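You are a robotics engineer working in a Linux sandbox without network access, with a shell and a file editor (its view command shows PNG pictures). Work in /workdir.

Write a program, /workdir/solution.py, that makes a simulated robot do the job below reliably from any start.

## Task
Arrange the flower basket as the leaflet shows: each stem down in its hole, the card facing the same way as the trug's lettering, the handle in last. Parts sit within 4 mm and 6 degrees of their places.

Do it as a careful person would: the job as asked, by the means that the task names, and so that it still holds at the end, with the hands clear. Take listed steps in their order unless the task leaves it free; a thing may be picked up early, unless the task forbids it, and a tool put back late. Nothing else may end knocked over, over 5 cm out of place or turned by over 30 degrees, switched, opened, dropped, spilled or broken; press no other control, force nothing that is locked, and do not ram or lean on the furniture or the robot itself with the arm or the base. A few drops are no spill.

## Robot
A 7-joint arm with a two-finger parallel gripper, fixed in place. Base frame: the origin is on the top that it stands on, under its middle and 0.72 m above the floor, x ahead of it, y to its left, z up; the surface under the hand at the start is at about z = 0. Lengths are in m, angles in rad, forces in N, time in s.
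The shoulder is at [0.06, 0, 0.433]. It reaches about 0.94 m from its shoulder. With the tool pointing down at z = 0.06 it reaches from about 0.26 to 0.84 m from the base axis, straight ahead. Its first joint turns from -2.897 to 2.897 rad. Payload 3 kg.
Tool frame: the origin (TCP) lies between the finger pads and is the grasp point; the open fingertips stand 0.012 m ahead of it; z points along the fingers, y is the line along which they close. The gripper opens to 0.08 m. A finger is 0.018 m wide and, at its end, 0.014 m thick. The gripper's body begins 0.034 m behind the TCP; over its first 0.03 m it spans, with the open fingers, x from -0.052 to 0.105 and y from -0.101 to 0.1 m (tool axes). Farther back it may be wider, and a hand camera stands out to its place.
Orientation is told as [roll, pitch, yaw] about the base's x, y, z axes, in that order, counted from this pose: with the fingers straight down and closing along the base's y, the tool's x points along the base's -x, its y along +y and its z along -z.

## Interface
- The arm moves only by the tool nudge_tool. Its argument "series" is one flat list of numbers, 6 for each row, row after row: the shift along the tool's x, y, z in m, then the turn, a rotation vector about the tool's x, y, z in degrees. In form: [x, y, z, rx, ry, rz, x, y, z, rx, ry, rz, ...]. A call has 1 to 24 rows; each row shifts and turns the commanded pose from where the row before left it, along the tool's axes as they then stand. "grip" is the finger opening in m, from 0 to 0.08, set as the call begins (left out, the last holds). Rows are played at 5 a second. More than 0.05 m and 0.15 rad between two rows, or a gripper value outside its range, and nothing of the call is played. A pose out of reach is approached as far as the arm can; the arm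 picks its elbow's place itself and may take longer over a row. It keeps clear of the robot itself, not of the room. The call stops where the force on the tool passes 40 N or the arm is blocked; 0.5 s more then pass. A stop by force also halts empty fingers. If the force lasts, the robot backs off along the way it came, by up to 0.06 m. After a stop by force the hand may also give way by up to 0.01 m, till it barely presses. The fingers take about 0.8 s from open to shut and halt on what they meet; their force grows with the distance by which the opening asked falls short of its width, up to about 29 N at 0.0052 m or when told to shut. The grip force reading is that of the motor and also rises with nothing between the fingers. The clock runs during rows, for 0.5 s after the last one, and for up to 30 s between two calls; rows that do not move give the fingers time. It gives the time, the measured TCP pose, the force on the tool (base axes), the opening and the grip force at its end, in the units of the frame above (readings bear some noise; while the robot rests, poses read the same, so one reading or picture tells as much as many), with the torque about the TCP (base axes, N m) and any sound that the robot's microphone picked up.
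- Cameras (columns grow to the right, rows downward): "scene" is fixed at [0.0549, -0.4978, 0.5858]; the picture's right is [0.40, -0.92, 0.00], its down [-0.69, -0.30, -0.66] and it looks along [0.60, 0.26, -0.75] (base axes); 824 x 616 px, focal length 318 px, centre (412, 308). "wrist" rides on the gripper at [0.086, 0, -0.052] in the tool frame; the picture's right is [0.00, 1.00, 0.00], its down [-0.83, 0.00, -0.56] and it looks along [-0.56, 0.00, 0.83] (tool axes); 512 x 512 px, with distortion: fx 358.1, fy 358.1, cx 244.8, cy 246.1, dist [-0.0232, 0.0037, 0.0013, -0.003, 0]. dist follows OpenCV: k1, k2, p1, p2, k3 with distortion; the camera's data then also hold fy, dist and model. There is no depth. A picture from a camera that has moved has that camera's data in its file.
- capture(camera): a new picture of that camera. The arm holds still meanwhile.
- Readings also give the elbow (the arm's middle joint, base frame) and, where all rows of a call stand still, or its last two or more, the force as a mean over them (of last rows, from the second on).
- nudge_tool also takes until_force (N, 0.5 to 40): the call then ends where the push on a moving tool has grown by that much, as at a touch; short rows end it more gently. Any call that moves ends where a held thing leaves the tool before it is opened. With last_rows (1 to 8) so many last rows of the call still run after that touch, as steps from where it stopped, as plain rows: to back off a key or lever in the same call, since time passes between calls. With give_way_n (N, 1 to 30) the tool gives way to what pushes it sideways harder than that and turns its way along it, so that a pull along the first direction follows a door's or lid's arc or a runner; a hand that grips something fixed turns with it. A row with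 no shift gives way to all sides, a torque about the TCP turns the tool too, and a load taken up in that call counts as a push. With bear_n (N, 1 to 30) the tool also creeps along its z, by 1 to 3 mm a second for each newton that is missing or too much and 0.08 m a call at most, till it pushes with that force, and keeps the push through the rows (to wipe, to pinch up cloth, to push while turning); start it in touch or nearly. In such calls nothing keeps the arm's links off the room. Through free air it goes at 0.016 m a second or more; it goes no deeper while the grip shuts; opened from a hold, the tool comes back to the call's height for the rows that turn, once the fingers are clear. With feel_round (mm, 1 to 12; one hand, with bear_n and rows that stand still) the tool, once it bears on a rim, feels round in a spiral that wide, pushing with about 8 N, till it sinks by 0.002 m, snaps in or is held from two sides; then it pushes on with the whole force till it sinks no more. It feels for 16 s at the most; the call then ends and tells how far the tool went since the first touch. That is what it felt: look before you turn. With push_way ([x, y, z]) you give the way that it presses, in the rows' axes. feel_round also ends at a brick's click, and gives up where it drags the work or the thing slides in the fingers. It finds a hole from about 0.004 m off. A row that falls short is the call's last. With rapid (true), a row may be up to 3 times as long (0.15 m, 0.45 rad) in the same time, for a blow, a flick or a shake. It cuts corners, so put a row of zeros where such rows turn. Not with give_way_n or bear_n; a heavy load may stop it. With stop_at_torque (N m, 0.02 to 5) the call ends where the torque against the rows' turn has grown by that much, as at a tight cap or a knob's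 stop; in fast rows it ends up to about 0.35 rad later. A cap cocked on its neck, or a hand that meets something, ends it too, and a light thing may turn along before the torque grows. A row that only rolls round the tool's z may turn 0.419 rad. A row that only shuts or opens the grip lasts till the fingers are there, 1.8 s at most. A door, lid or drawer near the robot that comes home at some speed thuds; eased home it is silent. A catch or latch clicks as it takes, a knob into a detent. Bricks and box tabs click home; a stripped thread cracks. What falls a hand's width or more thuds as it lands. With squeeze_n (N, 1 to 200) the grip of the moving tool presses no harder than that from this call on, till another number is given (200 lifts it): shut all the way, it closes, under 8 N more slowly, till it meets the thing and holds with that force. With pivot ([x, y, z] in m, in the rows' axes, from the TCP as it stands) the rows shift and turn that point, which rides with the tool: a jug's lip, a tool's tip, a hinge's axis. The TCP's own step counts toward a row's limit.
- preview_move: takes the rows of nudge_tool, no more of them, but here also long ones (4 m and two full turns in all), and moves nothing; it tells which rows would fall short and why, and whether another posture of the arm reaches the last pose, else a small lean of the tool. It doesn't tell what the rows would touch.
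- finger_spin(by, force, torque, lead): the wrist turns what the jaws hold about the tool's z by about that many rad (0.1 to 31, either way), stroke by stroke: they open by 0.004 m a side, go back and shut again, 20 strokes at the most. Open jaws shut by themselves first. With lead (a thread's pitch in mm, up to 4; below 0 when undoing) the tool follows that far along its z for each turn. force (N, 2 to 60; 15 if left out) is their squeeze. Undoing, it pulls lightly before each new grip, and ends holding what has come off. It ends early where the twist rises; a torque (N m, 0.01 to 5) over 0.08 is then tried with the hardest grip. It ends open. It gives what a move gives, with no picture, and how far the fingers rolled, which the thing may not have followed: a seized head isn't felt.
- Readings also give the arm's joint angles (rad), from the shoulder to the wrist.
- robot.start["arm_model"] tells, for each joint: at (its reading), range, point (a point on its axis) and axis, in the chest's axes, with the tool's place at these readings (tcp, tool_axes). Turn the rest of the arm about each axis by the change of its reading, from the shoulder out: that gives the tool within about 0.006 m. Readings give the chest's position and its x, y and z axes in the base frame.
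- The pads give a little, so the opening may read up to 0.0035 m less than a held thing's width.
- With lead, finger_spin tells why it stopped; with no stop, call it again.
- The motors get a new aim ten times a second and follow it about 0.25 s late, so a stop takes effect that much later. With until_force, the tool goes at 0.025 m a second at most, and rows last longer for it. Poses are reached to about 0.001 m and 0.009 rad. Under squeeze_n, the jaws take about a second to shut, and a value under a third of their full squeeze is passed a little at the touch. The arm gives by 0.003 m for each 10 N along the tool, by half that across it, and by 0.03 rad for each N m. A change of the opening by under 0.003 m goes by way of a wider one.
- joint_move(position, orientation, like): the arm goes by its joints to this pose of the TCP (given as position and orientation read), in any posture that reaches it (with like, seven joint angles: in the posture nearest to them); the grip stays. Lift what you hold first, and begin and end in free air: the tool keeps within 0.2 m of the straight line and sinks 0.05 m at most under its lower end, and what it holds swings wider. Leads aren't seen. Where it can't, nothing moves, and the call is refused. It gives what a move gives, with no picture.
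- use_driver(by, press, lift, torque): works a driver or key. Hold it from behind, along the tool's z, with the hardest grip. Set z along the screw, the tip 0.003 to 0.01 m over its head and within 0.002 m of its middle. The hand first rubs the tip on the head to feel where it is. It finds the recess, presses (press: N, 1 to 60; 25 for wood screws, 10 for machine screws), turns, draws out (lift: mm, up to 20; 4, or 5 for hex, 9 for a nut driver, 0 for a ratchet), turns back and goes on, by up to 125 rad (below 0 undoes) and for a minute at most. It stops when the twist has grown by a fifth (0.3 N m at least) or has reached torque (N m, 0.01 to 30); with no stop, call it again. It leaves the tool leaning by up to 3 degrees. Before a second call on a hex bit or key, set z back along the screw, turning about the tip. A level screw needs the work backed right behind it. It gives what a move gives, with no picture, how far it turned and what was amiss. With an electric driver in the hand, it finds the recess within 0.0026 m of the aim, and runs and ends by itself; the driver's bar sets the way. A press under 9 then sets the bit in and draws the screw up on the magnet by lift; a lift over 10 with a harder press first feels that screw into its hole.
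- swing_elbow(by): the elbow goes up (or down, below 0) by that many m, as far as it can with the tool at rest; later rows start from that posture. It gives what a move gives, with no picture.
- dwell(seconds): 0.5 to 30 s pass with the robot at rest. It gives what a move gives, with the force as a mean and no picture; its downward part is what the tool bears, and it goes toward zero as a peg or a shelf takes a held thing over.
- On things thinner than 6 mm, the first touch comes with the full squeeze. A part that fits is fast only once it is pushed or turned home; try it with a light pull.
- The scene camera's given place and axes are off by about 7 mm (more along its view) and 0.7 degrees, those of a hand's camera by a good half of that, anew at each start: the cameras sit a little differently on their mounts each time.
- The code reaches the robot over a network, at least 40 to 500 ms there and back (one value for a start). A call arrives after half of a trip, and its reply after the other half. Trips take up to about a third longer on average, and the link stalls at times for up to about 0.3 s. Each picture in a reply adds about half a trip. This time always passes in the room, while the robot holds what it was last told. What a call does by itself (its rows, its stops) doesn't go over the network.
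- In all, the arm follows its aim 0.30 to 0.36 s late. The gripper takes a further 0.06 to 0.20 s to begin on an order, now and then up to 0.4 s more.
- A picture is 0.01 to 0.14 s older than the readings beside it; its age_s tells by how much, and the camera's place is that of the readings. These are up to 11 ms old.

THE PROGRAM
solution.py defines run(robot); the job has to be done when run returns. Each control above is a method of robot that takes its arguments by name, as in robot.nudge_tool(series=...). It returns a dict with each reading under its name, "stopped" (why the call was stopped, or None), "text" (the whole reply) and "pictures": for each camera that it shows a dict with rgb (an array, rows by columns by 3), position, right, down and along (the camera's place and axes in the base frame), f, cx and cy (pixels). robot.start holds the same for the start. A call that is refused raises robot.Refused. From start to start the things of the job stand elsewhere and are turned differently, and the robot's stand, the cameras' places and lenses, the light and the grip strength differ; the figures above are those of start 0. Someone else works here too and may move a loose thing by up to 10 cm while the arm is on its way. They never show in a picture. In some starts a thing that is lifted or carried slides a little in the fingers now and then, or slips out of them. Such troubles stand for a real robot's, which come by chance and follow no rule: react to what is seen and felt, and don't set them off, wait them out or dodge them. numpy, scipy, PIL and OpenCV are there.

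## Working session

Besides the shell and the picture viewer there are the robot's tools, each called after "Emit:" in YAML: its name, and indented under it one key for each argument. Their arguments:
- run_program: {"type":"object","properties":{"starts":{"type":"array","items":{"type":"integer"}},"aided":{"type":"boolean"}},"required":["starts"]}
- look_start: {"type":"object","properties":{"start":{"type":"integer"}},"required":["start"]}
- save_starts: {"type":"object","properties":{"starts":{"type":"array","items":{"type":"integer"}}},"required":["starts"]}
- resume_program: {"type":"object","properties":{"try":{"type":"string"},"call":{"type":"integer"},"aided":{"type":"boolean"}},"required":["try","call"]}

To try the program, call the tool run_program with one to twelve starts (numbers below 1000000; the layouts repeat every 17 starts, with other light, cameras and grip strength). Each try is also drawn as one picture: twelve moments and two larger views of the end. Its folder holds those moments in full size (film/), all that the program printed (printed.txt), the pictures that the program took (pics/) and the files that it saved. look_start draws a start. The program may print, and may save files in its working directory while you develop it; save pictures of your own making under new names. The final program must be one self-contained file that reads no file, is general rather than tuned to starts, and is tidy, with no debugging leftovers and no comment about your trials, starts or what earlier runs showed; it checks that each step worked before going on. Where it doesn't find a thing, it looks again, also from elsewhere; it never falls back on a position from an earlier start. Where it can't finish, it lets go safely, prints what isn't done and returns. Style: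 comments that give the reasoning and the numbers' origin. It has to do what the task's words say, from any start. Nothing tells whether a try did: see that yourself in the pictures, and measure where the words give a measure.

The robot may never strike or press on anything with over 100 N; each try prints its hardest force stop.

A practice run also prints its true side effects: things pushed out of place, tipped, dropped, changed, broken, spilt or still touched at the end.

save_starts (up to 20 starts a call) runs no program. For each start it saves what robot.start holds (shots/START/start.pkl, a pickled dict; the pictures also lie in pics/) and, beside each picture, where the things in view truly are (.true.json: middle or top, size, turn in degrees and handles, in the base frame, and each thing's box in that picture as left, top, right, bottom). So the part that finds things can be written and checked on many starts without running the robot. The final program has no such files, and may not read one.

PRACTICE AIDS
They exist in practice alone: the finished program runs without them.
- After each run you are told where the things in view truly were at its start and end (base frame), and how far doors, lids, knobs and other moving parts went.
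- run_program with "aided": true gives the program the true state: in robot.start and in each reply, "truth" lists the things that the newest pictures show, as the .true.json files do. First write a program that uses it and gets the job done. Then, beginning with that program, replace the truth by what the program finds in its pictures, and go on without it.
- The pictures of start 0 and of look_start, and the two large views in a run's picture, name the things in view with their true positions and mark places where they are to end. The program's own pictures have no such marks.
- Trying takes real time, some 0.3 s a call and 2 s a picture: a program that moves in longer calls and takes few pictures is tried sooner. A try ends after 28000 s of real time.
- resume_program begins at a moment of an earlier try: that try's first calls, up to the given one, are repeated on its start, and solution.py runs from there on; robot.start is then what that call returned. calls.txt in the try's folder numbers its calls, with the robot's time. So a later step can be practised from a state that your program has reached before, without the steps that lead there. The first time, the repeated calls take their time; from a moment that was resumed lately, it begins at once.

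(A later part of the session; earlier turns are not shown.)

View /workdir/tmp/w.png

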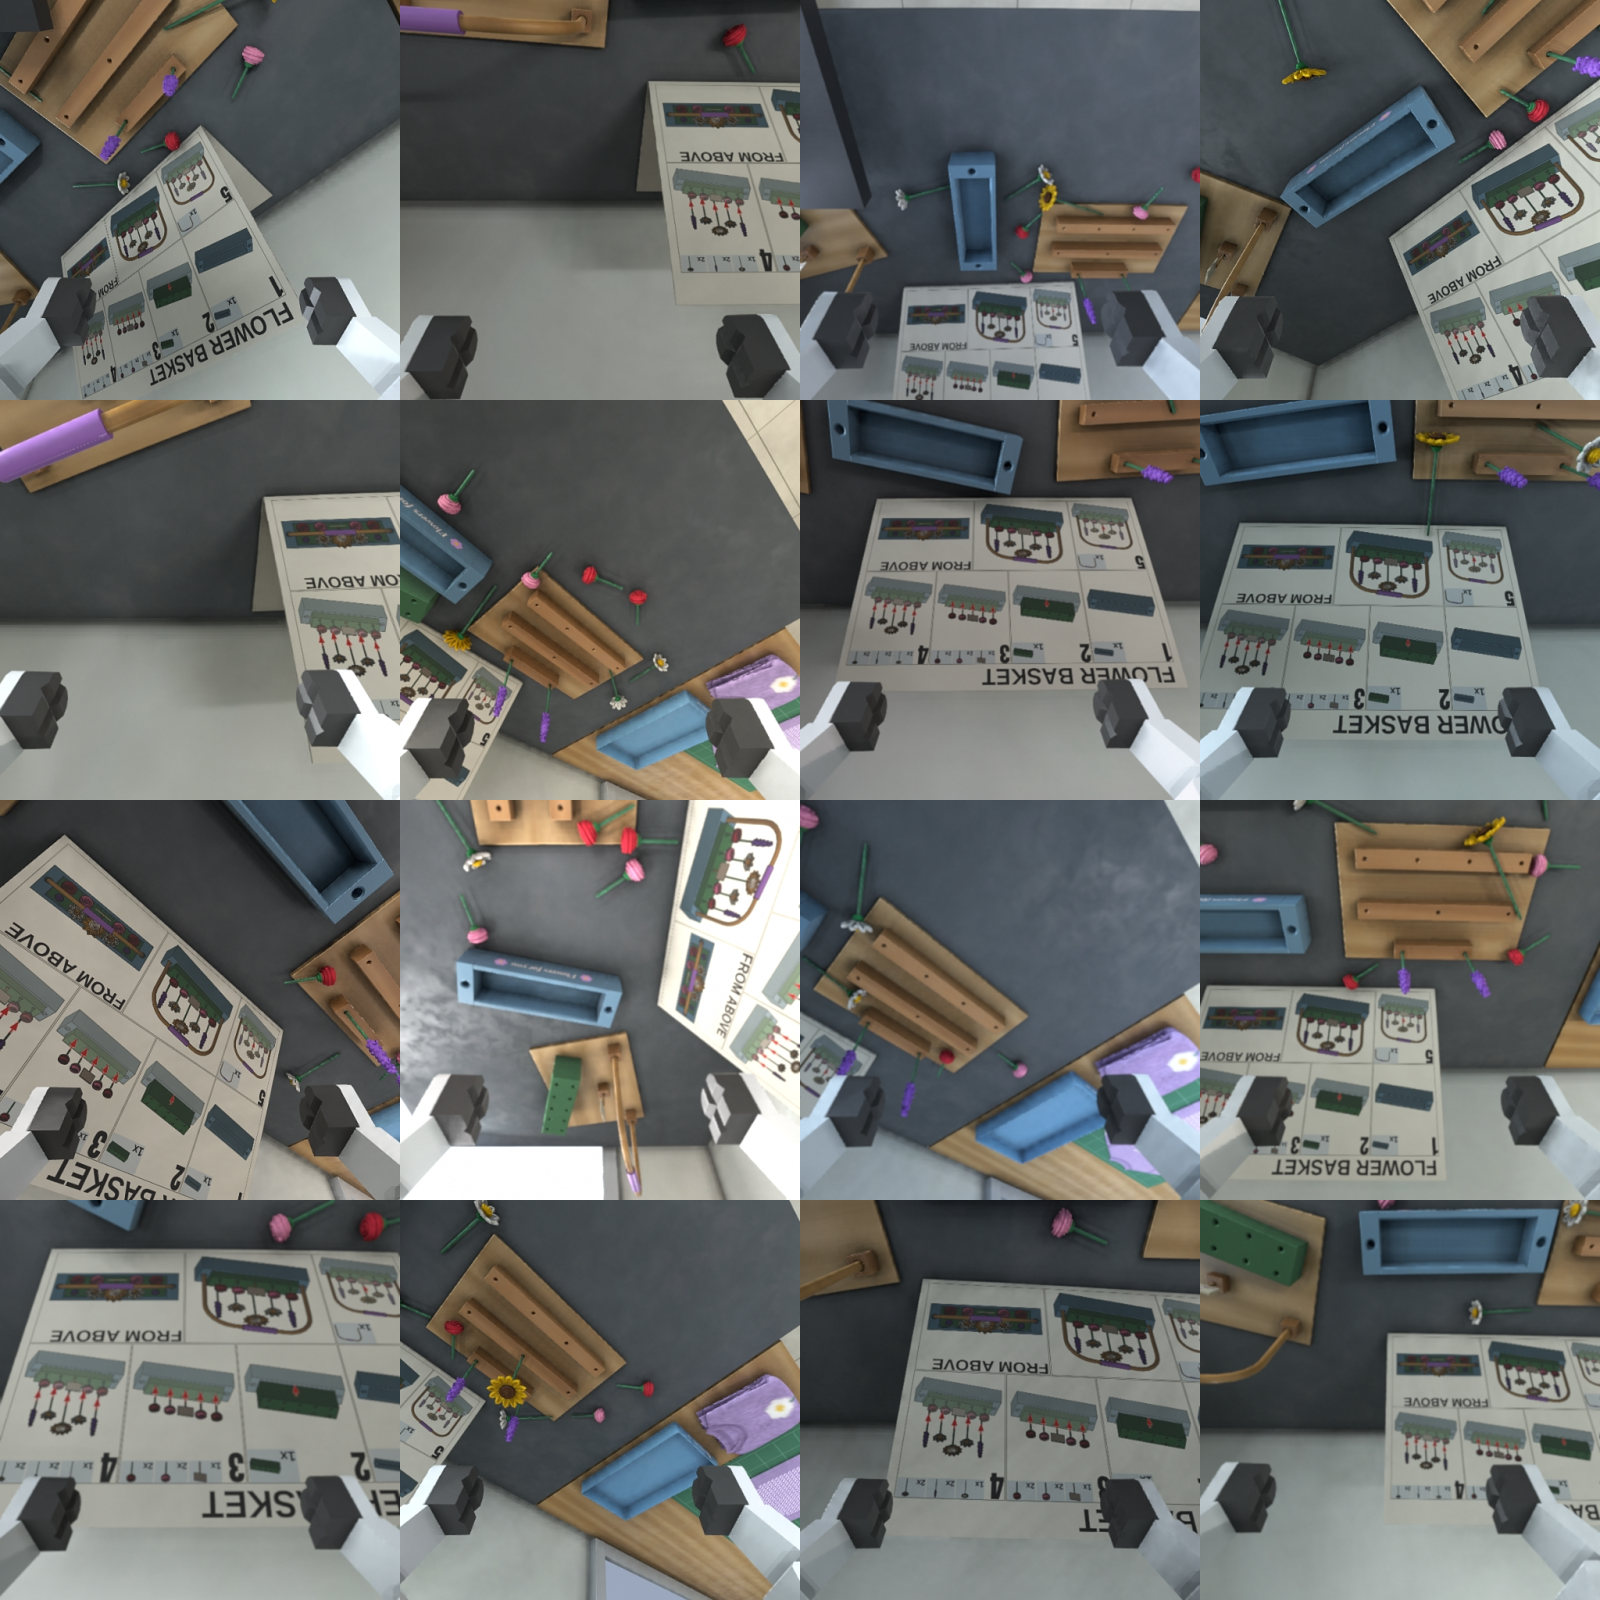

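```bash
cd /workdir; mkdir -p dev; cat > dev/base.py <<'EOF'
import numpy as np, cv2, pickle
from scipy.spatial.transform import Rotation as Rot
R0=np.diag([-1.,1.,-1.])
def R_of(o): return Rot.from_euler('xyz',o).as_matrix()@R0
def o_of(R): return Rot.from_matrix(R@R0.T).as_euler('xyz').tolist()
def unit(v): v=np.asarray(v,float); return v/np.linalg.norm(v)
CAM_P=np.array([0.086,0,-0.052]); CAM_R=np.array([[0,1,0],[-0.8274,0,-0.5615],[-0.5615,0,0.8274]]).T
def look_pose(eye,target,down):
    a=unit(np.array(target)-eye); d=unit(np.array(down)-a*np.dot(a,down)); r=np.cross(d,a)
    R=np.column_stack([r,d,a])@CAM_R.T
    return np.array(eye)-R@CAM_P,Rot.from_matrix(R).as_matrix()
class Arm:
    def __init__(s,robot): s.r=robot; s.take(robot.start)
    def take(s,o):
        s.o=o; s.p=np.array(o['position']); s.R=R_of(o['orientation']); return o
    def rows(s,way,step=0.04,turn=0.12):
        p,R=s.p,s.R; out=[]
        for (q,Q) in way:
            q=np.array(q,float); w=Rot.from_matrix(R.T@Q).as_rotvec()
            n=int(max(1,np.ceil(np.linalg.norm(q-p)/step),np.ceil(np.linalg.norm(w)/turn)))
            d=(q-p)/n
            for i in range(n):
                out.append(list(R.T@d)+list(np.degrees(w/n))); R=R@Rot.from_rotvec(w/n).as_matrix()
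            p=q
        return out
    def go(s,*way,step=0.04,turn=0.12,**kw):
        rows=s.rows(way,step,turn)
        for i in range(0,len(rows),24):
            o=s.take(s.r.nudge_tool(series=[float(x) for r in rows[i:i+24] for x in r],**kw))
            if o['stopped']: print('STOP',o['stopped']); break
        print('go err',np.round(1000*(s.p-way[-1][0]),1),np.round(np.degrees(Rot.from_matrix(s.R@way[-1][1].T).as_rotvec()),2),'t',o['time'],list(o['pictures']))
        return o
EOF
cat dev/base.py > solution.py; cat >> solution.py <<'EOF'
def run(robot):
    a=Arm(robot)
    T={t['name']:t for t in robot.start['truth']}
    print(robot.start['truth'][:2])
    def snap(name):
        o=robot.capture(camera='wrist'); pickle.dump(o,open(name+'.pkl','wb')); cv2.imwrite(name+'.png',o['pictures']['wrist']['rgb'][...,::-1]); return o
    L=T['basket leaflet']; c=np.array(L['centre']); y=np.radians(L['yaw']); ex=np.array([np.cos(y),np.sin(y),0]); ey=np.array([-np.sin(y),np.cos(y),0]); ez=np.array([0,0,1.])
    up=unit(ez*0.265+ey*0.134); n=np.cross(ex,up)
    foot=c-ey*0.0965; foot[2]=0
    k=0
    for (u,v,d) in [(0,0.15,0.33),(0.0,0.08,0.2),(0.13,0.08,0.2),(0.14,0.21,0.17),(0.04,0.21,0.17),(-0.1,0.21,0.17)]:
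        tg=foot+ex*u+up*v
        eye=tg+d*unit(n+0.6*ez)
        p,R=look_pose(eye,tg,up)
        o=a.go((p,R)); print(o['text']); snap('leaf%d'%k); k+=1
    a.go((np.array([0.45,-0.05,0.35]),R0))
    for name,tg,dirs in [('trug',T['blue wooden trug'],[(0,0.25),(1.0,0.25)]),('brick',T['green foam brick'],[(0,0.25)]),('card',T['greeting card pick'],[(0.9,0.22)]),('handle',T['cane handle'],[(0.9,0.35)])]:
        c=np.array(tg['centre']); y=np.radians(tg['yaw']); ey=np.array([-np.sin(y),np.cos(y),0])
        for j,(tilt,d) in enumerate(dirs):
            eye=c+d*(np.cos(tilt)*ez-np.sin(tilt)*ey)
            p,R=look_pose(eye,c,ey+1e-3*ez)
            a.go((np.array([*a.p[:2],0.33]),a.R),(np.array([*p[:2],0.33]),R),(p,R)); snap(name+str(j))
EOF
```

```text
(no output)
```

Emit:
run_program:
  starts: [4]
  aided: true

```text
start 4: the program ran to its end; ended at 36 s after 23 calls; force stops 0; side effects: none; picture: runs/003_start4/film.png
truly, at the start (base frame, m): blue wooden trug middle [0.554, -0.09, 0.025], turned -54.0 degrees; green foam brick middle [0.703, -0.426, 0.037], turned -29.0 degrees; red chenille rose middle [0.308, -0.069, 0.015], turned -68.0 degrees; red chenille rose middle [0.47, 0.124, 0.015], turned 155.0 degrees; pink chenille rose middle [0.222, -0.002, 0.01], turned 55.0 degrees; pink chenille rose middle [0.538, 0.081, 0.015], turned -144.0 degrees; white chenille daisy middle [0.327, 0.086, 0.02], turned -125.0 degrees; white chenille daisy middle [0.376, 0.254, 0.012], turned -172.0 degrees; chenille lavender sprig middle [0.337, 0.204, 0.081], turned -45.0 degrees; chenille lavender sprig middle [0.408, 0.132, 0.081], turned -45.0 degrees; chenille sunflower middle [0.372, -0.167, 0.015], turned 102.0 degrees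; greeting card pick middle [0.74, -0.357, 0.045], turned -29.0 degrees; cane handle middle [0.763, -0.316, 0.109], turned -29.0 degrees; basket leaflet middle [0.642, 0.161, 0.133], turned -45.0 degrees; flower board middle [0.32, 0.115, 0.017], turned -45.0 degrees
truly, at the end (base frame, m): blue wooden trug middle [0.554, -0.09, 0.025], turned -54.0 degrees; green foam brick middle [0.703, -0.426, 0.037], turned -29.0 degrees; red chenille rose middle [0.308, -0.069, 0.015], turned -68.0 degrees; red chenille rose middle [0.47, 0.124, 0.015], turned 155.0 degrees; pink chenille rose middle [0.222, -0.002, 0.01], turned 55.0 degrees; pink chenille rose middle [0.538, 0.081, 0.015], turned -144.0 degrees; white chenille daisy middle [0.327, 0.086, 0.02], turned -125.0 degrees; white chenille daisy middle [0.376, 0.254, 0.012], turned -172.0 degrees; chenille lavender sprig middle [0.337, 0.204, 0.081], turned -45.0 degrees; chenille lavender sprig middle [0.408, 0.132, 0.081], turned -45.0 degrees; chenille sunflower middle [0.372, -0.167, 0.015], turned 102.0 degrees; greeting card pick middle [0.74, -0.357, 0.045], turned -29.0 degrees; cane handle middle [0.763, -0.316, 0.109], turned -29.0 degrees; handle board middle [0.729, -0.377, 0.018], turned -29.0 degrees
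44, 2.375, 0.152, 0.318, -0.757]
elbow: [0.247, 0.0253, 0.6988]
joints allow a turn about the tool's z of: [3.491, -3.84]
chest position: [-0.0, 0.0001, 0.433]
chest axes: [[1.0, 0.0, 0.0], [0.0, 1.0, 0.0], [0.0, 0.0, 1.0]]
go err [-0.7 -1.2  3.1] [ 0.1   0.06 -0.41] t 6.4 []
time: 6.4
position: [0.6634, -0.002, 0.1845]
orientation: [0.002, -0.108, 0.778]
wrist_force: [0.3, -1.0, 0.2]
torque: [0.03, 0.02, 0.02]
grip_width: 0.08
finger_force: 0.1
joint angles: [-0.028, 0.517, 0.019, 2.066, 0.147, 0.487, -0.918]
elbow: [0.2883, -0.004, 0.6679]
joints allow a turn about the tool's z of: [3.491, -3.491]
chest position: [-0.0, 0.0001, 0.433]
chest axes: [[1.0, -0.0001, 0.0], [0.0001, 1.0, 0.0], [0.0, 0.0, 1.0]]
go err [ 0.2  3.3 -2.9] [ 0.02 -0.02  0.03] t 8.4 []
time: 8.4
position: [0.7266, 0.0507, 0.2716]
orientation: [0.0, -0.108, 0.786]
wrist_force: [-0.4, -0.2, -0.1]
torque: [-0.03, -0.04, 0.01]
grip_width: 0.08
finger_force: 0.1
joint angles: [0.051, 0.506, 0.014, 1.806, 0.094, 0.75, -0.791]
elbow: [0.2838, 0.0147, 0.6687]
joints allow a turn about the tool's z of: [3.316, -3.491]
chest position: [-0.0, 0.0001, 0.433]
chest axes: [[1.0, 0.0, 0.0], [0.0, 1.0, 0.0], [0.0, 0.0, 1.0]]
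go err [-0.9 -0.9 -0.1] [ 0.02 -0.18  0.02] t 10.2 []
time: 10.2
position: [0.6548, 0.1172, 0.2744]
orientation: [-0.002, -0.11, 0.786]
wrist_force: [-0.3, 0.8, -0.9]
torque: [-0.03, -0.01, 0.0]
grip_width: 0.08
finger_force: 0.0
joint angles: [0.143, 0.339, 0.044, 2.075, 0.079, 0.639, -0.663]
elbow: [0.2366, 0.0316, 0.707]
joints allow a turn about the tool's z of: [3.316, -3.665]
chest position: [-0.0, 0.0001, 0.433]
chest axes: [[1.0, 0.0, 0.0], [0.0, 1.0, 0.0], [0.0, 0.0, 1.0]]
go err [-0.5 -1.   0.1] [ 0.02 -0.18  0.02] t 12.2 []
time: 12.2
position: [0.5562, 0.2161, 0.2746]
orientation: [-0.002, -0.11, 0.786]
wrist_force: [-0.2, -0.4, -0.3]
torque: [-0.02, -0.02, 0.0]
grip_width: 0.08
finger_force: 0.1
joint angles: [0.293, 0.176, 0.11, 2.325, 0.038, 0.539, -0.415]
elbow: [0.189, 0.0483, 0.7334]
joints allow a turn about the tool's z of: [2.618, -3.316]
chest position: [-0.0, 0.0001, 0.433]
chest axes: [[1.0, 0.0001, 0.0], [-0.0001, 1.0, 0.0], [0.0, 0.0, 1.0]]
go err [0.2 0.1 0.7] [-0.11  0.23  0.17] t 15.0 []
go err [ 1.3 -2.9  1.7] [ 0.05  0.09 -0.08] t 18.4 []
go err [-0.3  1.2 -1.8] [-0.24 -0.12  0.16] t 23.2 []
go err [-2.2 -1.4  2.8] [ 0.27  0.34 -0.15] t 28.2 []
go err [ 1.5  1.1 -4.1] [-0.17 -0.09 -0.15] t 32.8 []
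go err [0.4 0.2 0.3] [ 0.01 -0.01 -0.09] t 35.8 []
```

```bash
cd /workdir; ls runs/003_start4 runs/003_start4/*/ | head -70 | tr '\n' ' '; head -c 1500 runs/003_start4/printed.txt; head -c 600 runs/003_start4/calls.txt; cat > dev/mont.py <<'EOF'
import cv2,numpy as np,sys
def mont(ims,cols,out,scale=1.0):
    ims=[cv2.imread(i) if isinstance(i,str) else i for i in ims]
    if scale!=1: ims=[cv2.resize(i,None,fx=scale,fy=scale,interpolation=cv2.INTER_AREA if scale<1 else cv2.INTER_CUBIC) for i in ims]
    h=max(i.shape[0] for i in ims); w=max(i.shape[1] for i in ims)
    rows=(len(ims)+cols-1)//cols
    M=np.zeros((rows*h,cols*w,3),np.uint8)
    for k,i in enumerate(ims):
        if i.ndim==2: i=cv2.cvtColor(i,cv2.COLOR_GRAY2BGR)
        M[k//cols*h:k//cols*h+i.shape[0],k%cols*w:k%cols*w+i.shape[1]]=i
    cv2.imwrite(out,M)
if __name__=='__main__':
    mont(sys.argv[4:],int(sys.argv[2]),sys.argv[1],float(sys.argv[3]))
EOF
python3 -c "
import sys; sys.path.insert(0,'dev'); from mont import *
import glob
d=glob.glob('runs/003_start4/**/leaf0.png',recursive=True)[0][:-9]
mont([cv2.imread(d+f'leaf{k}.png')[::-1,::-1] for k in range(6)],3,'tmp/a.png',1.1)
mont([cv2.imread(d+f'{k}.png')[::-1,::-1] for k in ['trug0','trug1','brick0','card0','handle0']],3,'tmp/b.png',1.1)
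"
```

```text
runs/003_start4: brick0.pkl brick0.png calls.txt card0.pkl card0.png film film.png handle0.pkl handle0.png leaf0.pkl leaf0.png leaf1.pkl leaf1.png leaf2.pkl leaf2.png leaf3.pkl leaf3.png leaf4.pkl leaf4.png leaf5.pkl leaf5.png pics printed.txt solution.py trug0.pkl trug0.png trug1.pkl trug1.png  runs/003_start4/film/: 00_0s.png 01_6s.png 02_6s.png 03_12s.png 04_12s.png 05_19s.png 06_19s.png 07_28s.png 08_28s.png 09_36s.png 10_36s.png 11_36s.png  runs/003_start4/pics/: 000_scene.json 000_scene.png 000_wrist.json 000_wrist.png 002_wrist.json 002_wrist.png 004_wrist.json 004_wrist.png 007_wrist.json 007_wrist.png 009_wrist.json 009_wrist.png 011_wrist.json 011_wrist.png 014_wrist.json 014_wrist.png 018_wrist.json 018_wrist.png 020_wrist.json 020_wrist.png 023_wrist.json 023_wrist.png 025_wrist.json 025_wrist.png 028_wrist.json [{'name': 'blue wooden trug', 'centre': [0.554, -0.09, 0.025], 'size': [0.251, 0.075, 0.05], 'yaw': -54.0, 'tilt': 0, 'foot_top_z': [0.0, 0.05]}, {'name': 'green foam brick', 'centre': [0.703, -0.426, 0.037], 'size': [0.2, 0.054, 0.058], 'yaw': -29.0, 'tilt': 0, 'foot_top_z': [0.008, 0.066]}]
go err [-0.2  0.5  0.5] [ 0.02 -0.02  0.21] t 2.2 []
time: 2.2
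position: [0.5348, 0.0545, 0.3435]
orientation: [0.0, -0.108, 0.789]
wrist_force: [0.6, -0.3, -0.3]
torque: [0.0, 0.0, 0.01]
grip_width: 0.08
finger_force: 0.0
joint angles: [0.101, -0.12, -0.002, 2.478, 0.106, 0.703, -0.768]
elbow: [0.101, 0.0048, 0.7564]
joints allow a turn about the tool's z of: [2.793, -2.967]
chest position: [-0.0, 0.0001, 0.433]
chest axes: [[1.0, 0.0, 0.0], [0.0, 1.0, 0.0], [0.0, 0.0, 1.0]]
go err [ 0.7 -1.1 -2. ] [ 0.02 -0.02  0.09] t 4.4 []
time: 4.4
position: [0.5729, 0.0901, 0.1794]
orientation: [0.0, -0.108, 0.787]
wrist_force: [0.3, -0.5, -0.4]
torque: [-0.03, 0.02, 0.0]
grip_width: 0.08
finger_force: 0.0
joint angles: [0.131, 0.363, 0.044, 2.375, 0.152, 0.318, -0.757]
elbow: [0.247, 0.0253, 0.6988]
joints allow a turn about the tool's z of: [3.491, -3.84]
chest position: [-0.0, 0.0001, 0.433]
chest axes: [[1.0, 0.0, 0.0], [0.0, 1.0, 0.0], [0.0, 0.0, 1.0]]
go err [-0.7 -1.2  3.1] [ 0.1   0.06 -0.41] t 6.4 []
time: 6.4
position: [0.6634, -0.002, 0.1845]
orientation: [0.002, -0.108, 0.778]
wrist_force: [0.3, -1.0, 0.2]
torque: [0.03, 0.02, 0.02]
grip_width: 0.08
finger_force: 0.1
joint angles: [-0.1 2.2 s nudge_tool
2 2.4 s capture
3 4.4 s nudge_tool
4 4.6 s capture
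5 6.4 s nudge_tool
6 6.6 s capture
7 8.4 s nudge_tool
8 8.6 s capture
9 10.2 s nudge_tool
10 10.4 s capture
11 12.2 s nudge_tool
12 12.4 s capture
13 15.0 s nudge_tool
14 18.4 s nudge_tool
15 18.6 s capture
16 23.2 s nudge_tool
17 23.4 s capture
18 28.2 s nudge_tool
19 28.4 s capture
20 32.8 s nudge_tool
21 33.1 s capture
22 35.8 s nudge_tool
23 36.0 s capture
```

View /workdir/tmp/a.png

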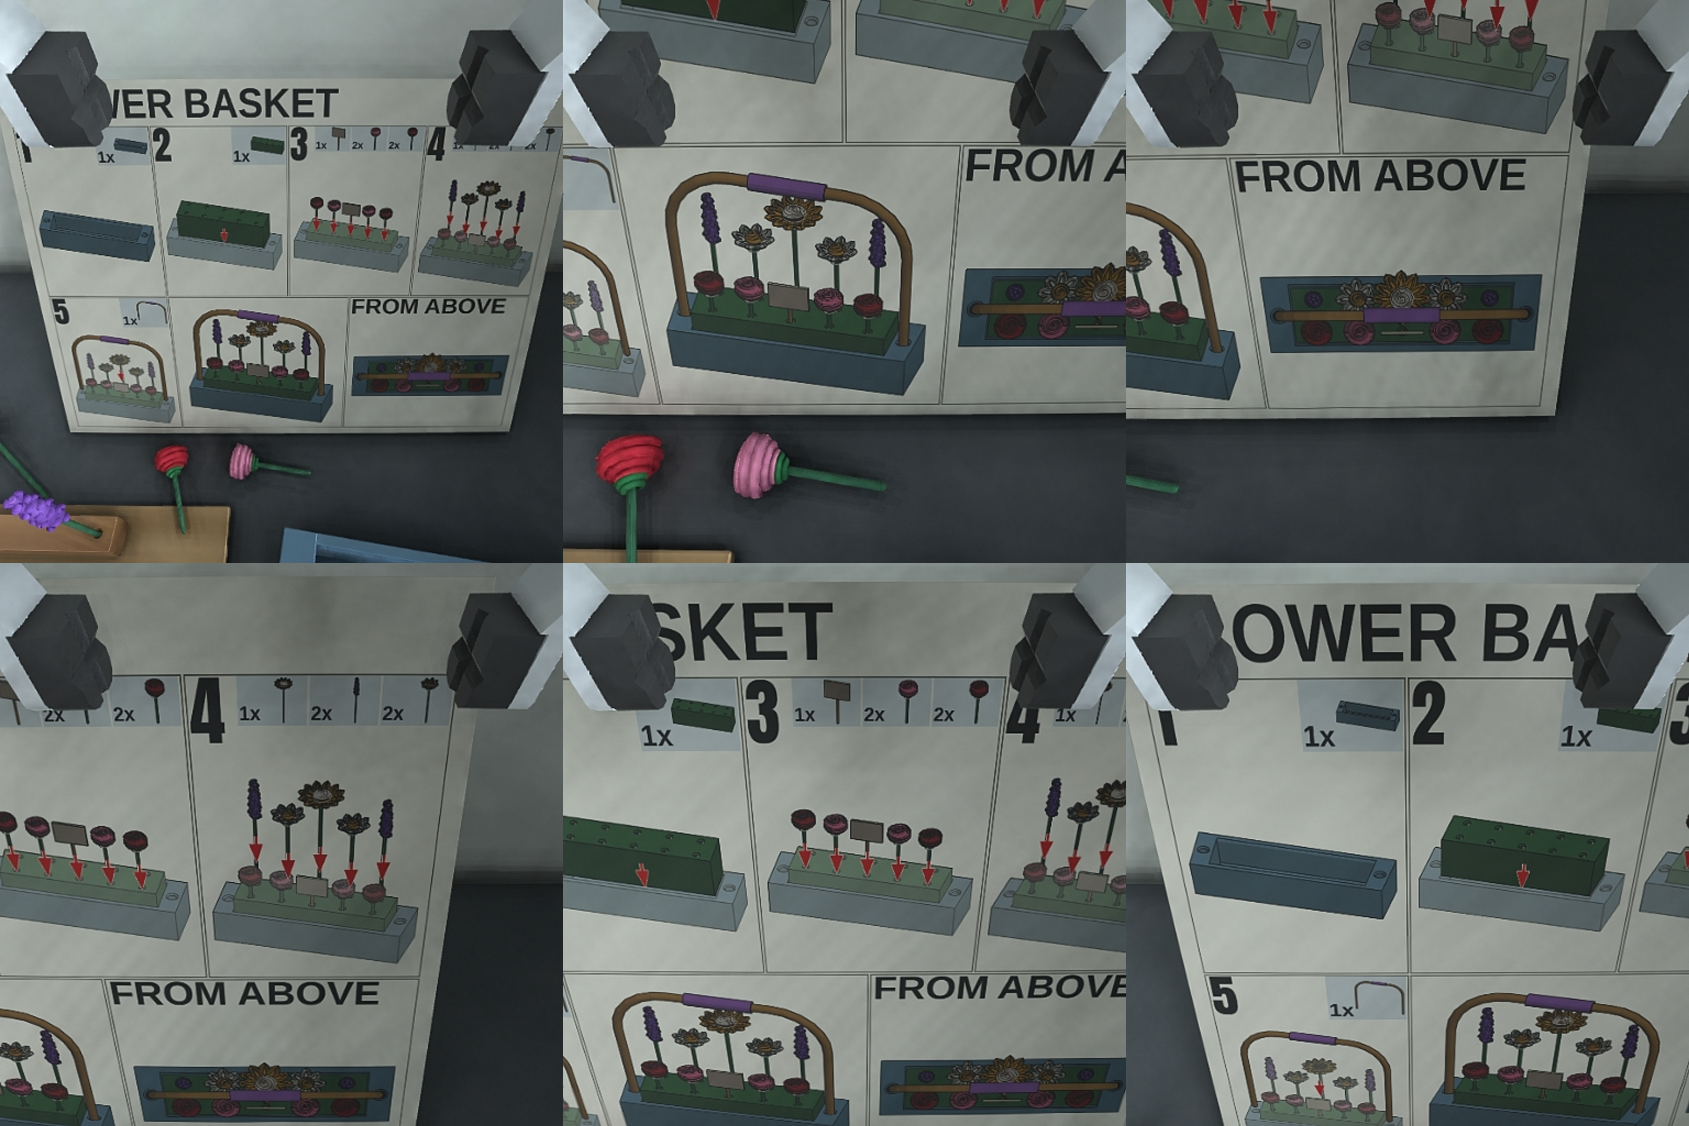

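View /workdir/tmp/b.png

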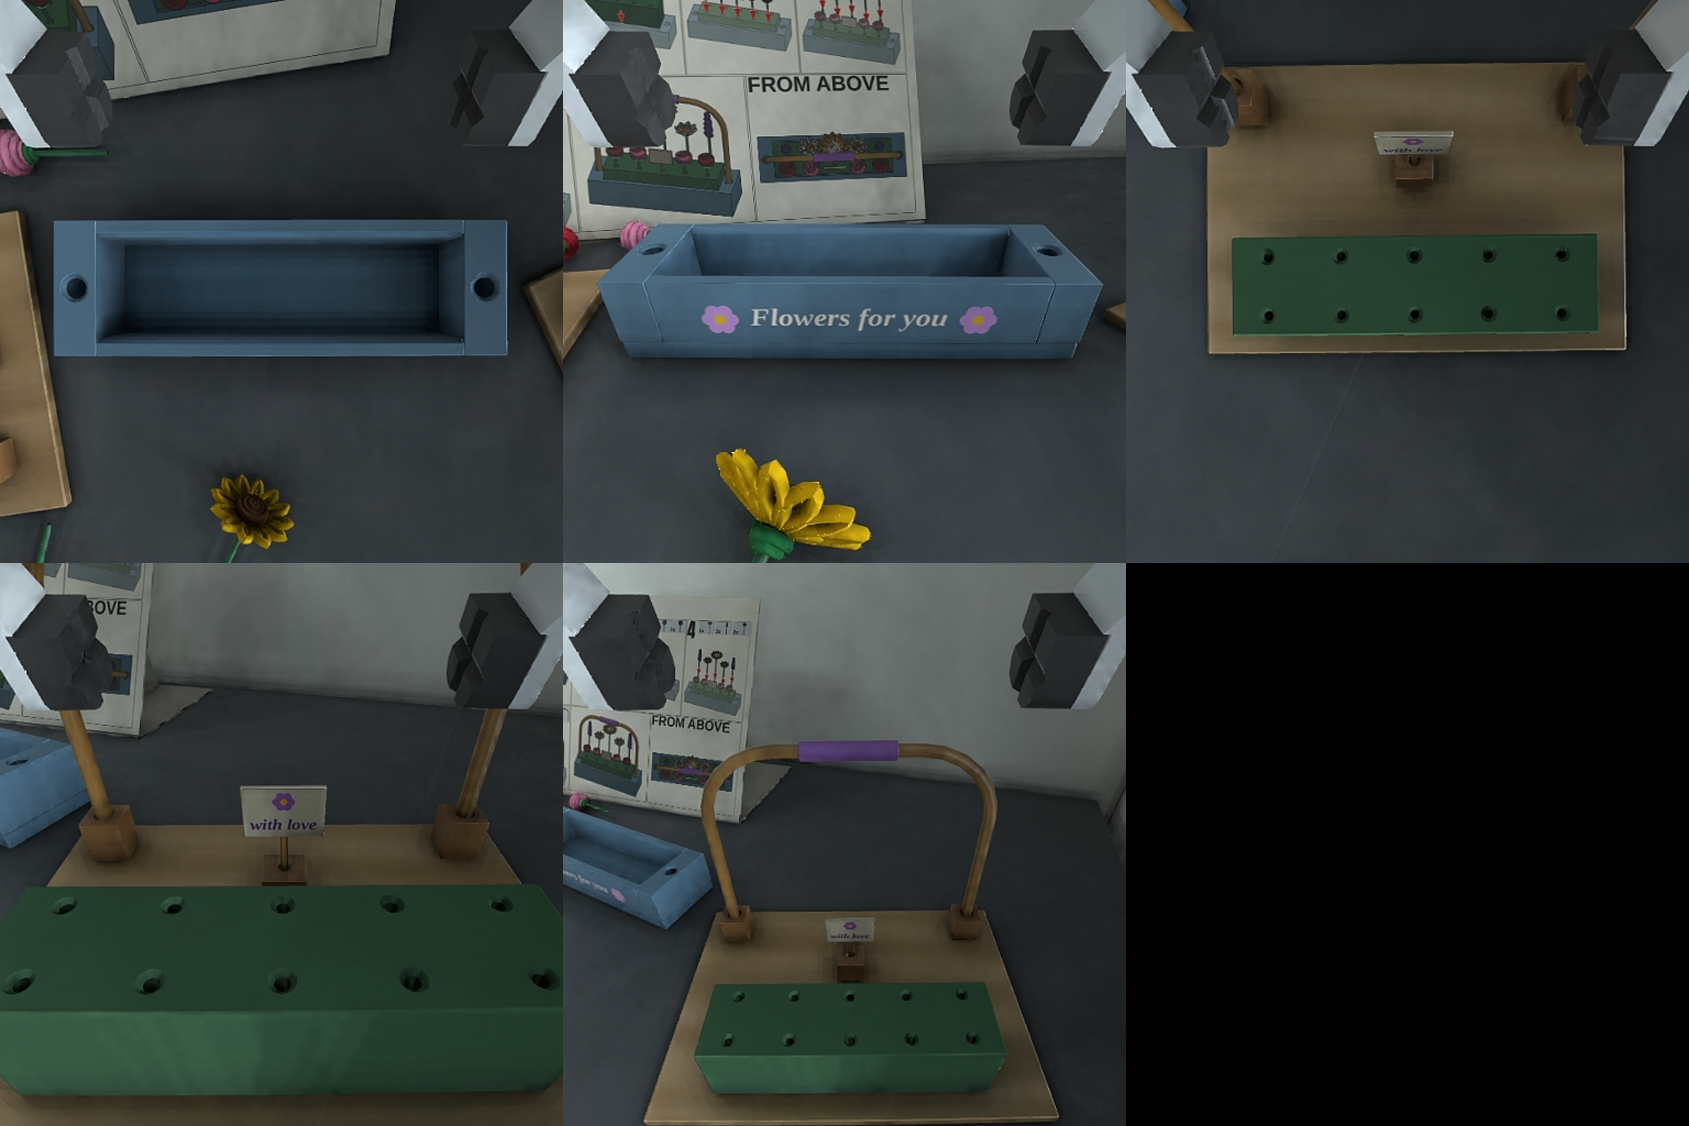

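Emit:
save_starts:
  starts: [17,18,19,20,21,22,23,24,25,26,27,28,29,30,31,32,33,34,38,55]

```text
shots/17: start.pkl, pics/000_scene.true.json, pics/000_wrist.true.json
shots/18: start.pkl, pics/000_scene.true.json, pics/000_wrist.true.json
shots/19: start.pkl, pics/000_scene.true.json, pics/000_wrist.true.json
shots/20: start.pkl, pics/000_scene.true.json, pics/000_wrist.true.json
shots/21: start.pkl, pics/000_scene.true.json, pics/000_wrist.true.json
shots/22: start.pkl, pics/000_scene.true.json, pics/000_wrist.true.json
shots/23: start.pkl, pics/000_scene.true.json, pics/000_wrist.true.json
shots/24: start.pkl, pics/000_scene.true.json, pics/000_wrist.true.json
shots/25: start.pkl, pics/000_scene.true.json, pics/000_wrist.true.json
shots/26: start.pkl, pics/000_scene.true.json, pics/000_wrist.true.json
shots/27: start.pkl, pics/000_scene.true.json, pics/000_wrist.true.json
shots/28: start.pkl, pics/000_scene.true.json, pics/000_wrist.true.json
shots/29: start.pkl, pics/000_scene.true.json, pics/000_wrist.true.json
shots/30: start.pkl, pics/000_scene.true.json, pics/000_wrist.true.json
shots/31: start.pkl, pics/000_scene.true.json, pics/000_wrist.true.json
shots/32: start.pkl, pics/000_scene.true.json, pics/000_wrist.true.json
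shots/33: start.pkl, pics/000_scene.true.json, pics/000_wrist.true.json
shots/34: start.pkl, pics/000_scene.true.json, pics/000_wrist.true.json
shots/38: start.pkl, pics/000_scene.true.json, pics/000_wrist.true.json
shots/55: start.pkl, pics/000_scene.true.json, pics/000_wrist.true.json
```

```bash
cd /workdir; python3 -c "
import json,pickle
for i in [0,17,34,4,21,38,55]:
    t=json.load(open(f'shots/{i}/pics/000_scene.true.json'))
    s=pickle.load(open(f'shots/{i}/start.pkl','rb'))
    print('---',i,s['position'],s['orientation'],s['pictures']['scene']['position'],s['pictures']['scene']['f'],[s['pictures']['wrist'][k] for k in ['f','fy','cx','cy','dist']])
    print('; '.join('%s %s y%d t%d'%(''.join(w[:3] for w in x['name'].split() if w!='chenille'),[int(1000*c) for c in x['centre']],x['yaw'],x['tilt']) for x in t['things'][:6]).replace(', ',','))
import sys; sys.path.insert(0,'dev'); from base import *
sz={}
for i in list(range(35)):
    s=pickle.load(open(f'shots/{i}/start.pkl','rb')); w=s['pictures']['wrist']; R=R_of(s['orientation'])
    if i<8: print(i,np.round(R.T@(w['position']-s['position']),4),np.round(R.T@w['along'],3),np.round(R.T@w['right'],3),w['f'],w['cx'],w['cy'],w['rgb'].shape,s['pictures']['scene']['f'])
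    for x in json.load(open(f'shots/{i}/pics/000_scene.true.json'))['things']: sz.setdefault(x['name'],set()).add(tuple(x['size']))
print(sz)
"
```

```text
--- 0 [0.3864, -0.4014, 0.3907] [0.0, 0.0, 0.0] [ 0.0549 -0.4978  0.5858] 318.2 [358.1, 358.1, 244.8, 246.1, array([-0.0232,  0.0037,  0.0013, -0.003 ,  0.    ])]
bluwootru [238,-425,25] y6 t0; grefoabri [205,-728,37] y-72 t0; redros [465,-87,10] y-11 t77; redros [356,-46,23] y171 t90; pinros [152,-256,9] y-171 t77; pinros [431,-470,15] y-39 t90
--- 17 [0.0552, -0.4263, 0.327] [0.0, 0.0, 0.002] [ 0.2214 -0.6471  0.7445] 398.5 [358.1, 358.1, 244.8, 246.1, array([-0.0232,  0.0037,  0.0013, -0.003 ,  0.    ])]
bluwootru [238,-425,25] y6 t0; grefoabri [205,-728,37] y-72 t0; redros [465,-87,10] y-11 t77; redros [356,-46,23] y171 t90; pinros [152,-256,9] y-171 t77; pinros [431,-470,15] y-39 t90
--- 34 [0.5109, -0.0945, 0.3436] [0.0, 0.0, 0.0] [ 0.0548 -0.4993  0.7455] 361.3 [358.1, 358.1, 244.8, 246.1, array([-0.0232,  0.0037,  0.0013, -0.003 ,  0.    ])]
bluwootru [238,-425,25] y6 t0; grefoabri [205,-728,37] y-72 t0; redros [465,-87,10] y-11 t77; redros [356,-46,23] y171 t90; pinros [152,-256,9] y-171 t77; pinros [431,-470,15] y-39 t90
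--- 4 [0.4426, -0.0439, 0.3429] [0.0, 0.0, 0.0] [ 0.2241 -0.6441  0.5882] 330.3 [358.1, 358.1, 244.8, 246.1, array([-0.0232,  0.0037,  0.0013, -0.003 ,  0.    ])]
bluwootru [554,-90,25] y-54 t0; grefoabri [703,-426,37] y-29 t0; redros [308,-69,15] y-68 t90; redros [470,124,15] y155 t90; pinros [222,-2,10] y55 t77; pinros [538,81,15] y-144 t90
--- 21 [0.4803, 0.0687, 0.3871] [0.0, 0.0, 0.0] [ 0.2252 -0.6464  0.7468] 385.1 [358.1, 358.1, 244.8, 246.1, array([-0.0232,  0.0037,  0.0013, -0.003 ,  0.    ])]
bluwootru [554,-90,25] y-54 t0; grefoabri [703,-426,37] y-29 t0; redros [308,-69,15] y-68 t90; redros [470,124,15] y155 t90; pinros [222,-2,10] y55 t77; pinros [538,81,15] y-144 t90
--- 38 [0.5226, 0.0742, 0.3672] [0.0, 0.0, 0.0] [ 0.4015 -0.495   0.7458] 422.5 [358.1, 358.1, 244.8, 246.1, array([-0.0232,  0.0037,  0.0013, -0.003 ,  0.    ])]
bluwootru [554,-90,25] y-54 t0; grefoabri [703,-426,37] y-29 t0; redros [308,-69,15] y-68 t90; redros [470,124,15] y155 t90; pinros [222,-2,10] y55 t77; pinros [538,81,15] y-144 t90
--- 55 [0.4356, -0.2135, 0.3933] [0.0, 0.0, 0.0] [0.2247 0.4958 0.5869] 387.5 [358.1, 358.1, 244.8, 246.1, array([-0.0232,  0.0037,  0.0013, -0.003 ,  0.    ])]
bluwootru [554,-90,25] y-54 t0; grefoabri [703,-426,37] y-29 t0; redros [308,-69,15] y-68 t90; redros [470,124,15] y155 t90; pinros [222,-2,10] y55 t77; pinros [538,81,15] y-144 t90
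0 [ 0.0861 -0.0003 -0.0521] [-0.562  0.001  0.827] [0.004 1.    0.001] 358.1 244.8 246.1 (512, 512, 3) 318.2
1 [ 0.0864 -0.0004 -0.052 ] [-0.561  0.001  0.828] [ 0.001  1.    -0.001] 358.1 244.8 246.1 (512, 512, 3) 386.3
2 [ 0.0865  0.0002 -0.0519] [-0.562  0.     0.827] [-0.  1. -0.] 358.1 244.8 246.1 (512, 512, 3) 343.7
3 [ 0.0864  0.     -0.0519] [-0.562 -0.     0.827] [-0.001  1.    -0.   ] 358.1 244.8 246.1 (512, 512, 3) 331.6
4 [ 0.0865 -0.0003 -0.0519] [-0.563  0.     0.827] [ 0.  1. -0.] 358.1 244.8 246.1 (512, 512, 3) 330.3
5 [ 0.0885  0.0001 -0.0503] [-0.561 -0.     0.828] [-0.  1.  0.] 358.1 244.8 246.1 (512, 512, 3) 367.8
6 [ 0.0867 -0.0002 -0.0518] [-0.563  0.     0.827] [0.001 1.    0.   ] 358.1 244.8 246.1 (512, 512, 3) 406.3
7 [ 0.0861  0.0001 -0.0515] [-0.561  0.     0.828] [0.001 1.    0.   ] 358.1 244.8 246.1 (512, 512, 3) 346.1
{'blue wooden trug': {(0.251, 0.075, 0.05)}, 'green foam brick': {(0.2, 0.054, 0.058)}, 'red chenille rose': {(0.03, 0.03, 0.072)}, 'pink chenille rose': {(0.03, 0.03, 0.072)}, 'white chenille daisy': {(0.041, 0.041, 0.108)}, 'chenille lavender sprig': {(0.018, 0.018, 0.145)}, 'chenille sunflower': {(0.055, 0.055, 0.142)}, 'greeting card pick': {(0.04, 0.005, 0.074)}, 'cane handle': {(0.239, 0.014, 0.202)}, 'basket leaflet': {(0.42, 0.193, 0.265)}, 'flower board': {(0.29, 0.2, 0.034)}, 'handle board': {(0.29, 0.2, 0.036)}}
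```

```bash
cd /workdir; cat dev/base.py > solution.py; cat >> solution.py <<'EOF'
def Rz(a): return Rot.from_euler('z',a).as_matrix()
def run(robot):
    a=Arm(robot)
    T={t['name']:t for t in robot.start['truth']}
    def snap(name,cam='wrist'):
        o=robot.capture(camera=cam); pickle.dump(o,open(name+'.pkl','wb')); cv2.imwrite(name+'.png',o['pictures'][cam]['rgb'][...,::-1]); return o
    def show(tag,o): print(tag,o['time'],o['position'],o['orientation'],o['wrist_force'],o['grip_width'],o['finger_force'],o['stopped'])
    show('start',robot.start)
    show('mv',robot.nudge_tool(series=[0.04,0,0,0,0,0]*3))
    show('dw',robot.dwell(seconds=0.5)); show('dw',robot.dwell(seconds=0.5)); show('dw',robot.dwell(seconds=1))
    show('back',robot.nudge_tool(series=[-0.04,0,0,0,0,0]*3))
    show('zero',robot.nudge_tool(series=[0,0,0,0,0,0]))
    show('mv',robot.nudge_tool(series=[0.04,0,0,0,0,0]*3))
    show('back',robot.nudge_tool(series=[-0.04,0,0,0,0,0]*3+[0]*12))
    o=robot.preview_move(series=[0.1,0,0,0,0,0, 0,0,0,0,0,170, 0,0,0,0,60,0]); print(o)
    o=robot.preview_move(series=[-0.6,0,0,0,0,0]); print(o['text'])
    # hand pictures near the scene camera
    sc=robot.start['pictures']['scene']
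    p=sc['position']+0.36*sc['along']+0.06*sc['down']; 
    print('p',p)
    h=np.arctan2(sc['along'][1],sc['along'][0])
    for k,y in enumerate([h,h-np.pi/2,h+np.pi/2,h+np.pi]):
        try:
            o=robot.joint_move(position=list(map(float,p)),orientation=o_of(Rz(y)@R0)); show('jm',o); print(o['joint angles'],[k for k in o if k not in ('text',)])
            a.take(o); robot.nudge_tool(series=[0]*6,grip=0.08 if k!=3 else 0.01); snap('hand%d'%k,'scene')
        except robot.Refused as e: print('refused',e)
    o=robot.joint_move(position=[0.5,-0.2,0.35],orientation=[0,0,0]); a.take(robot.dwell(seconds=1))
    def settle(): return a.take(robot.dwell(seconds=0.5))
    def go(*w,**k): a.go(*w,**k); return settle()
    def grip(w): o=robot.nudge_tool(series=[0]*6,grip=w); show('grip',o); return settle()
    def pos(n): return np.array(T[n]['centre']),np.radians(T[n]['yaw'])
    def V(p,z): return np.array([p[0],p[1],z])
    b,by=pos('green foam brick'); t,ty=pos('blue wooden trug')
    grip(0.075)
    go((V(b,0.3),Rz(by)@R0),(V(b,0.1),Rz(by)@R0)); snap('b0'); go((V(b,0.064),Rz(by)@R0)); grip(0.0); snap('b1')
    show('lift',go((V(b,0.16),Rz(by)@R0))); go((V(t,0.16),Rz(ty)@R0),(V(t,0.115),Rz(ty)@R0)); snap('b2')
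    o=go((V(t,0.055),Rz(ty)@R0),until_force=6,step=0.005); show('ins',o); grip(0.07); go((V(t,0.2),Rz(ty)@R0)); o=snap('b3'); print([x for x in o['truth'] if 'brick' in x['name'] or 'trug' in x['name']])
    c,cy=pos('greeting card pick'); grip(0.03)
    go((V(c,0.25),Rz(cy)@R0)); show('card',go((V(c,0.075),Rz(cy)@R0),step=0.02)); grip(0); snap('c0'); go((V(c,0.2),Rz(cy)@R0),step=0.02); snap('c1')
    hole=t+Rz(ty)@[0,-0.016,0]
    go((V(hole,0.2),Rz(ty)@R0),(V(hole,0.145),Rz(ty)@R0)); snap('c2')
    o=go((V(hole,0.085),Rz(ty)@R0),until_force=4,step=0.005); show('ins',o); grip(0.015); go((V(hole,0.25),Rz(ty)@R0)); o=snap('c3'); print([x for x in o['truth'] if 'card' in x['name']])
    l,_=pos('chenille lavender sprig'); grip(0.04)
    go((V(l,0.25),Rz(ty)@R0)); go((V(l,0.135),Rz(ty)@R0),step=0.02); grip(0); snap('l0'); go((V(l,0.26),Rz(ty)@R0),step=0.02); snap('l1')
    hole=t+Rz(ty)@[-0.08,0.016,0]
    go((V(hole,0.26),Rz(ty)@R0),(V(hole,0.205),Rz(ty)@R0)); snap('l2')
    o=go((V(hole,0.185),Rz(ty)@R0),until_force=4,step=0.005); show('ins',o); grip(0.025); go((V(hole,0.3),Rz(ty)@R0)); o=snap('l3'); print([x for x in o['truth'] if 'lav' in x['name']])
    h,hy=pos('cane handle'); grip(0.04)
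    go((V(h,0.3),Rz(hy)@R0)); go((V(h,0.204),Rz(hy)@R0),step=0.02); grip(0); snap('h0'); show('lift',go((V(h,0.42),Rz(hy)@R0),step=0.02)); snap('h1')
    go((V(t,0.42),Rz(ty)@R0),(V(t,0.255),Rz(ty)@R0)); snap('h2')
    o=go((V(t,0.2),Rz(ty)@R0),until_force=6,step=0.005); show('ins',o); grip(0.03); go((V(t,0.35),Rz(ty)@R0)); o=snap('h3')
EOF
sed -i "s/^        print('go err'.*//" solution.py
```

```text
(no output)
```

Emit:
run_program:
  starts: [4]
  aided: true

```text
start 4: the program ran to its end; ended at 169 s after 112 calls; force stops 2, the hardest at 51 N; side effects: none; picture: runs/005_start4/film.png
truly, at the start (base frame, m): blue wooden trug middle [0.554, -0.09, 0.025], turned -54.0 degrees; green foam brick middle [0.703, -0.426, 0.037], turned -29.0 degrees; red chenille rose middle [0.308, -0.069, 0.015], turned -68.0 degrees; red chenille rose middle [0.47, 0.124, 0.015], turned 155.0 degrees; pink chenille rose middle [0.222, -0.002, 0.01], turned 55.0 degrees; pink chenille rose middle [0.538, 0.081, 0.015], turned -144.0 degrees; white chenille daisy middle [0.327, 0.086, 0.02], turned -125.0 degrees; white chenille daisy middle [0.376, 0.254, 0.012], turned -172.0 degrees; chenille lavender sprig middle [0.337, 0.204, 0.081], turned -45.0 degrees; chenille lavender sprig middle [0.408, 0.132, 0.081], turned -45.0 degrees; chenille sunflower middle [0.372, -0.167, 0.015], turned 102.0 degrees; greeting card pick middle [0.74, -0.357, 0.045], turned -29.0 degrees; cane handle middle [0.763, -0.316, 0.109], turned -29.0 degrees; basket leaflet middle [0.642, 0.161, 0.133], turned -45.0 degrees; flower board middle [0.32, 0.115, 0.017], turned -45.0 degrees
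truly, at the end (base frame, m): blue wooden trug middle [0.559, -0.083, 0.025], turned -55.0 degrees; green foam brick middle [0.745, -0.4, 0.037], turned -28.0 degrees; red chenille rose middle [0.308, -0.069, 0.015], turned -68.0 degrees; red chenille rose middle [0.47, 0.124, 0.015], turned 155.0 degrees; pink chenille rose middle [0.222, -0.002, 0.01], turned 55.0 degrees; pink chenille rose middle [0.538, 0.081, 0.015], turned -144.0 degrees; white chenille daisy middle [0.327, 0.086, 0.02], turned -125.0 degrees; white chenille daisy middle [0.376, 0.254, 0.012], turned -172.0 degrees; chenille lavender sprig middle [0.337, 0.204, 0.081], turned -45.0 degrees; chenille lavender sprig middle [0.588, -0.009, 0.036], turned 90.0 degrees; chenille sunflower middle [0.372, -0.167, 0.015], turned 102.0 degrees; greeting card pick middle [0.739, -0.35, 0.045], turned -31.0 degrees; cane handle middle [0.554, -0.085, 0.123], turned -55.0 degrees; basket leaflet middle [0.642, 0.161, 0.133], turned -45.0 degrees
 [-0.2, 0.9, 0.1] 0.0001 28.1 None
grip 72.4 [0.5527, -0.0898, 0.0562] [0.0, 0.003, -0.937] [1.2, 2.0, -0.9] 0.0324 0.1 None
[{'name': 'blue wooden trug', 'centre': [0.556, -0.09, 0.168], 'size': [0.251, 0.075, 0.05], 'yaw': -55.0, 'tilt': 1, 'foot_top_z': [0.143, 0.194]}, {'name': 'green foam brick', 'centre': [0.746, -0.405, 0.037], 'size': [0.2, 0.054, 0.058], 'yaw': -27.0, 'tilt': 0, 'foot_top_z': [0.008, 0.066]}]
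grip 78.7 [0.5553, -0.0901, 0.2007] [0.0, 0.004, -0.946] [-0.1, -0.2, 0.1] 0.0294 0.0 None
STOP stopped in row 7: the force on the tool passed its limit at 51 N (the readings are from after the stop); the commanded pose is now the measured one
card 87.0 [0.745, -0.3564, 0.1736] [0.044, -0.03, -0.485] [-2.1, 0.4, 4.2] 0.0294 0.1 None
grip 88.7 [0.7455, -0.3562, 0.1736] [0.044, -0.03, -0.483] [-2.7, -0.7, 5.1] 0.0 30.1 None
ins 102.1 [0.5399, -0.0974, 0.0874] [-0.004, 0.002, -0.942] [-0.2, -0.2, -0.5] 0.0 30.4 None
grip 103.4 [0.5398, -0.0975, 0.0872] [0.001, 0.005, -0.943] [1.0, 0.0, -0.4] 0.015 0.0 None
[{'name': 'greeting card pick', 'centre': [0.739, -0.35, 0.045], 'size': [0.04, 0.005, 0.074], 'yaw': -31.0, 'tilt': 3, 'foot_top_z': [0.008, 0.082]}]
grip 109.2 [0.5406, -0.0991, 0.2489] [-0.004, -0.002, -0.943] [-0.5, 0.7, 0.3] 0.0401 0.1 None
grip 118.7 [0.4113, 0.1324, 0.1365] [0.004, -0.004, -0.935] [0.5, -0.1, 0.4] 0.0078 38.5 None
ins 130.8 [0.5209, -0.0158, 0.1867] [-0.002, 0.0, -0.941] [-0.3, -0.3, -0.9] 0.0079 39.2 None
grip 132.1 [0.5209, -0.0158, 0.1867] [-0.002, 0.0, -0.941] [0.1, 0.0, -0.1] 0.0247 0.0 None
[{'name': 'chenille lavender sprig', 'centre': [0.337, 0.204, 0.081], 'size': [0.018, 0.018, 0.145], 'yaw': -45.0, 'tilt': 1, 'foot_top_z': [0.008, 0.153]}, {'name': 'chenille lavender sprig', 'centre': [0.588, -0.009, 0.036], 'size': [0.018, 0.018, 0.145], 'yaw': 91.0, 'tilt': 116, 'foot_top_z': [-0.005, 0.078]}]
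grip 137.7 [0.5211, -0.0166, 0.2995] [-0.002, -0.002, -0.949] [0.5, 0.3, -0.1] 0.0396 0.0 None
grip 147.7 [0.7628, -0.3156, 0.2007] [-0.004, 0.005, -0.506] [-0.1, 0.3, 0.3] 0.0131 39.2 None
lift 153.5 [0.7619, -0.3159, 0.4203] [-0.003, 0.0, -0.504] [-0.6, -0.4, -0.6] 0.013 39.1 None
STOP stopped in row 10: the force on the tool changed by as much as was asked; the commanded pose now lies on the row's line, as far along as the tool got
ins 163.0 [0.5542, -0.088, 0.215] [0.004, -0.002, -0.944] [1.5, -2.2, -0.6] 0.013 38.9 None
grip 164.4 [0.5542, -0.0878, 0.2151] [0.003, -0.002, -0.943] [0.0, 0.5, -0.4] 0.0299 0.0 None
```

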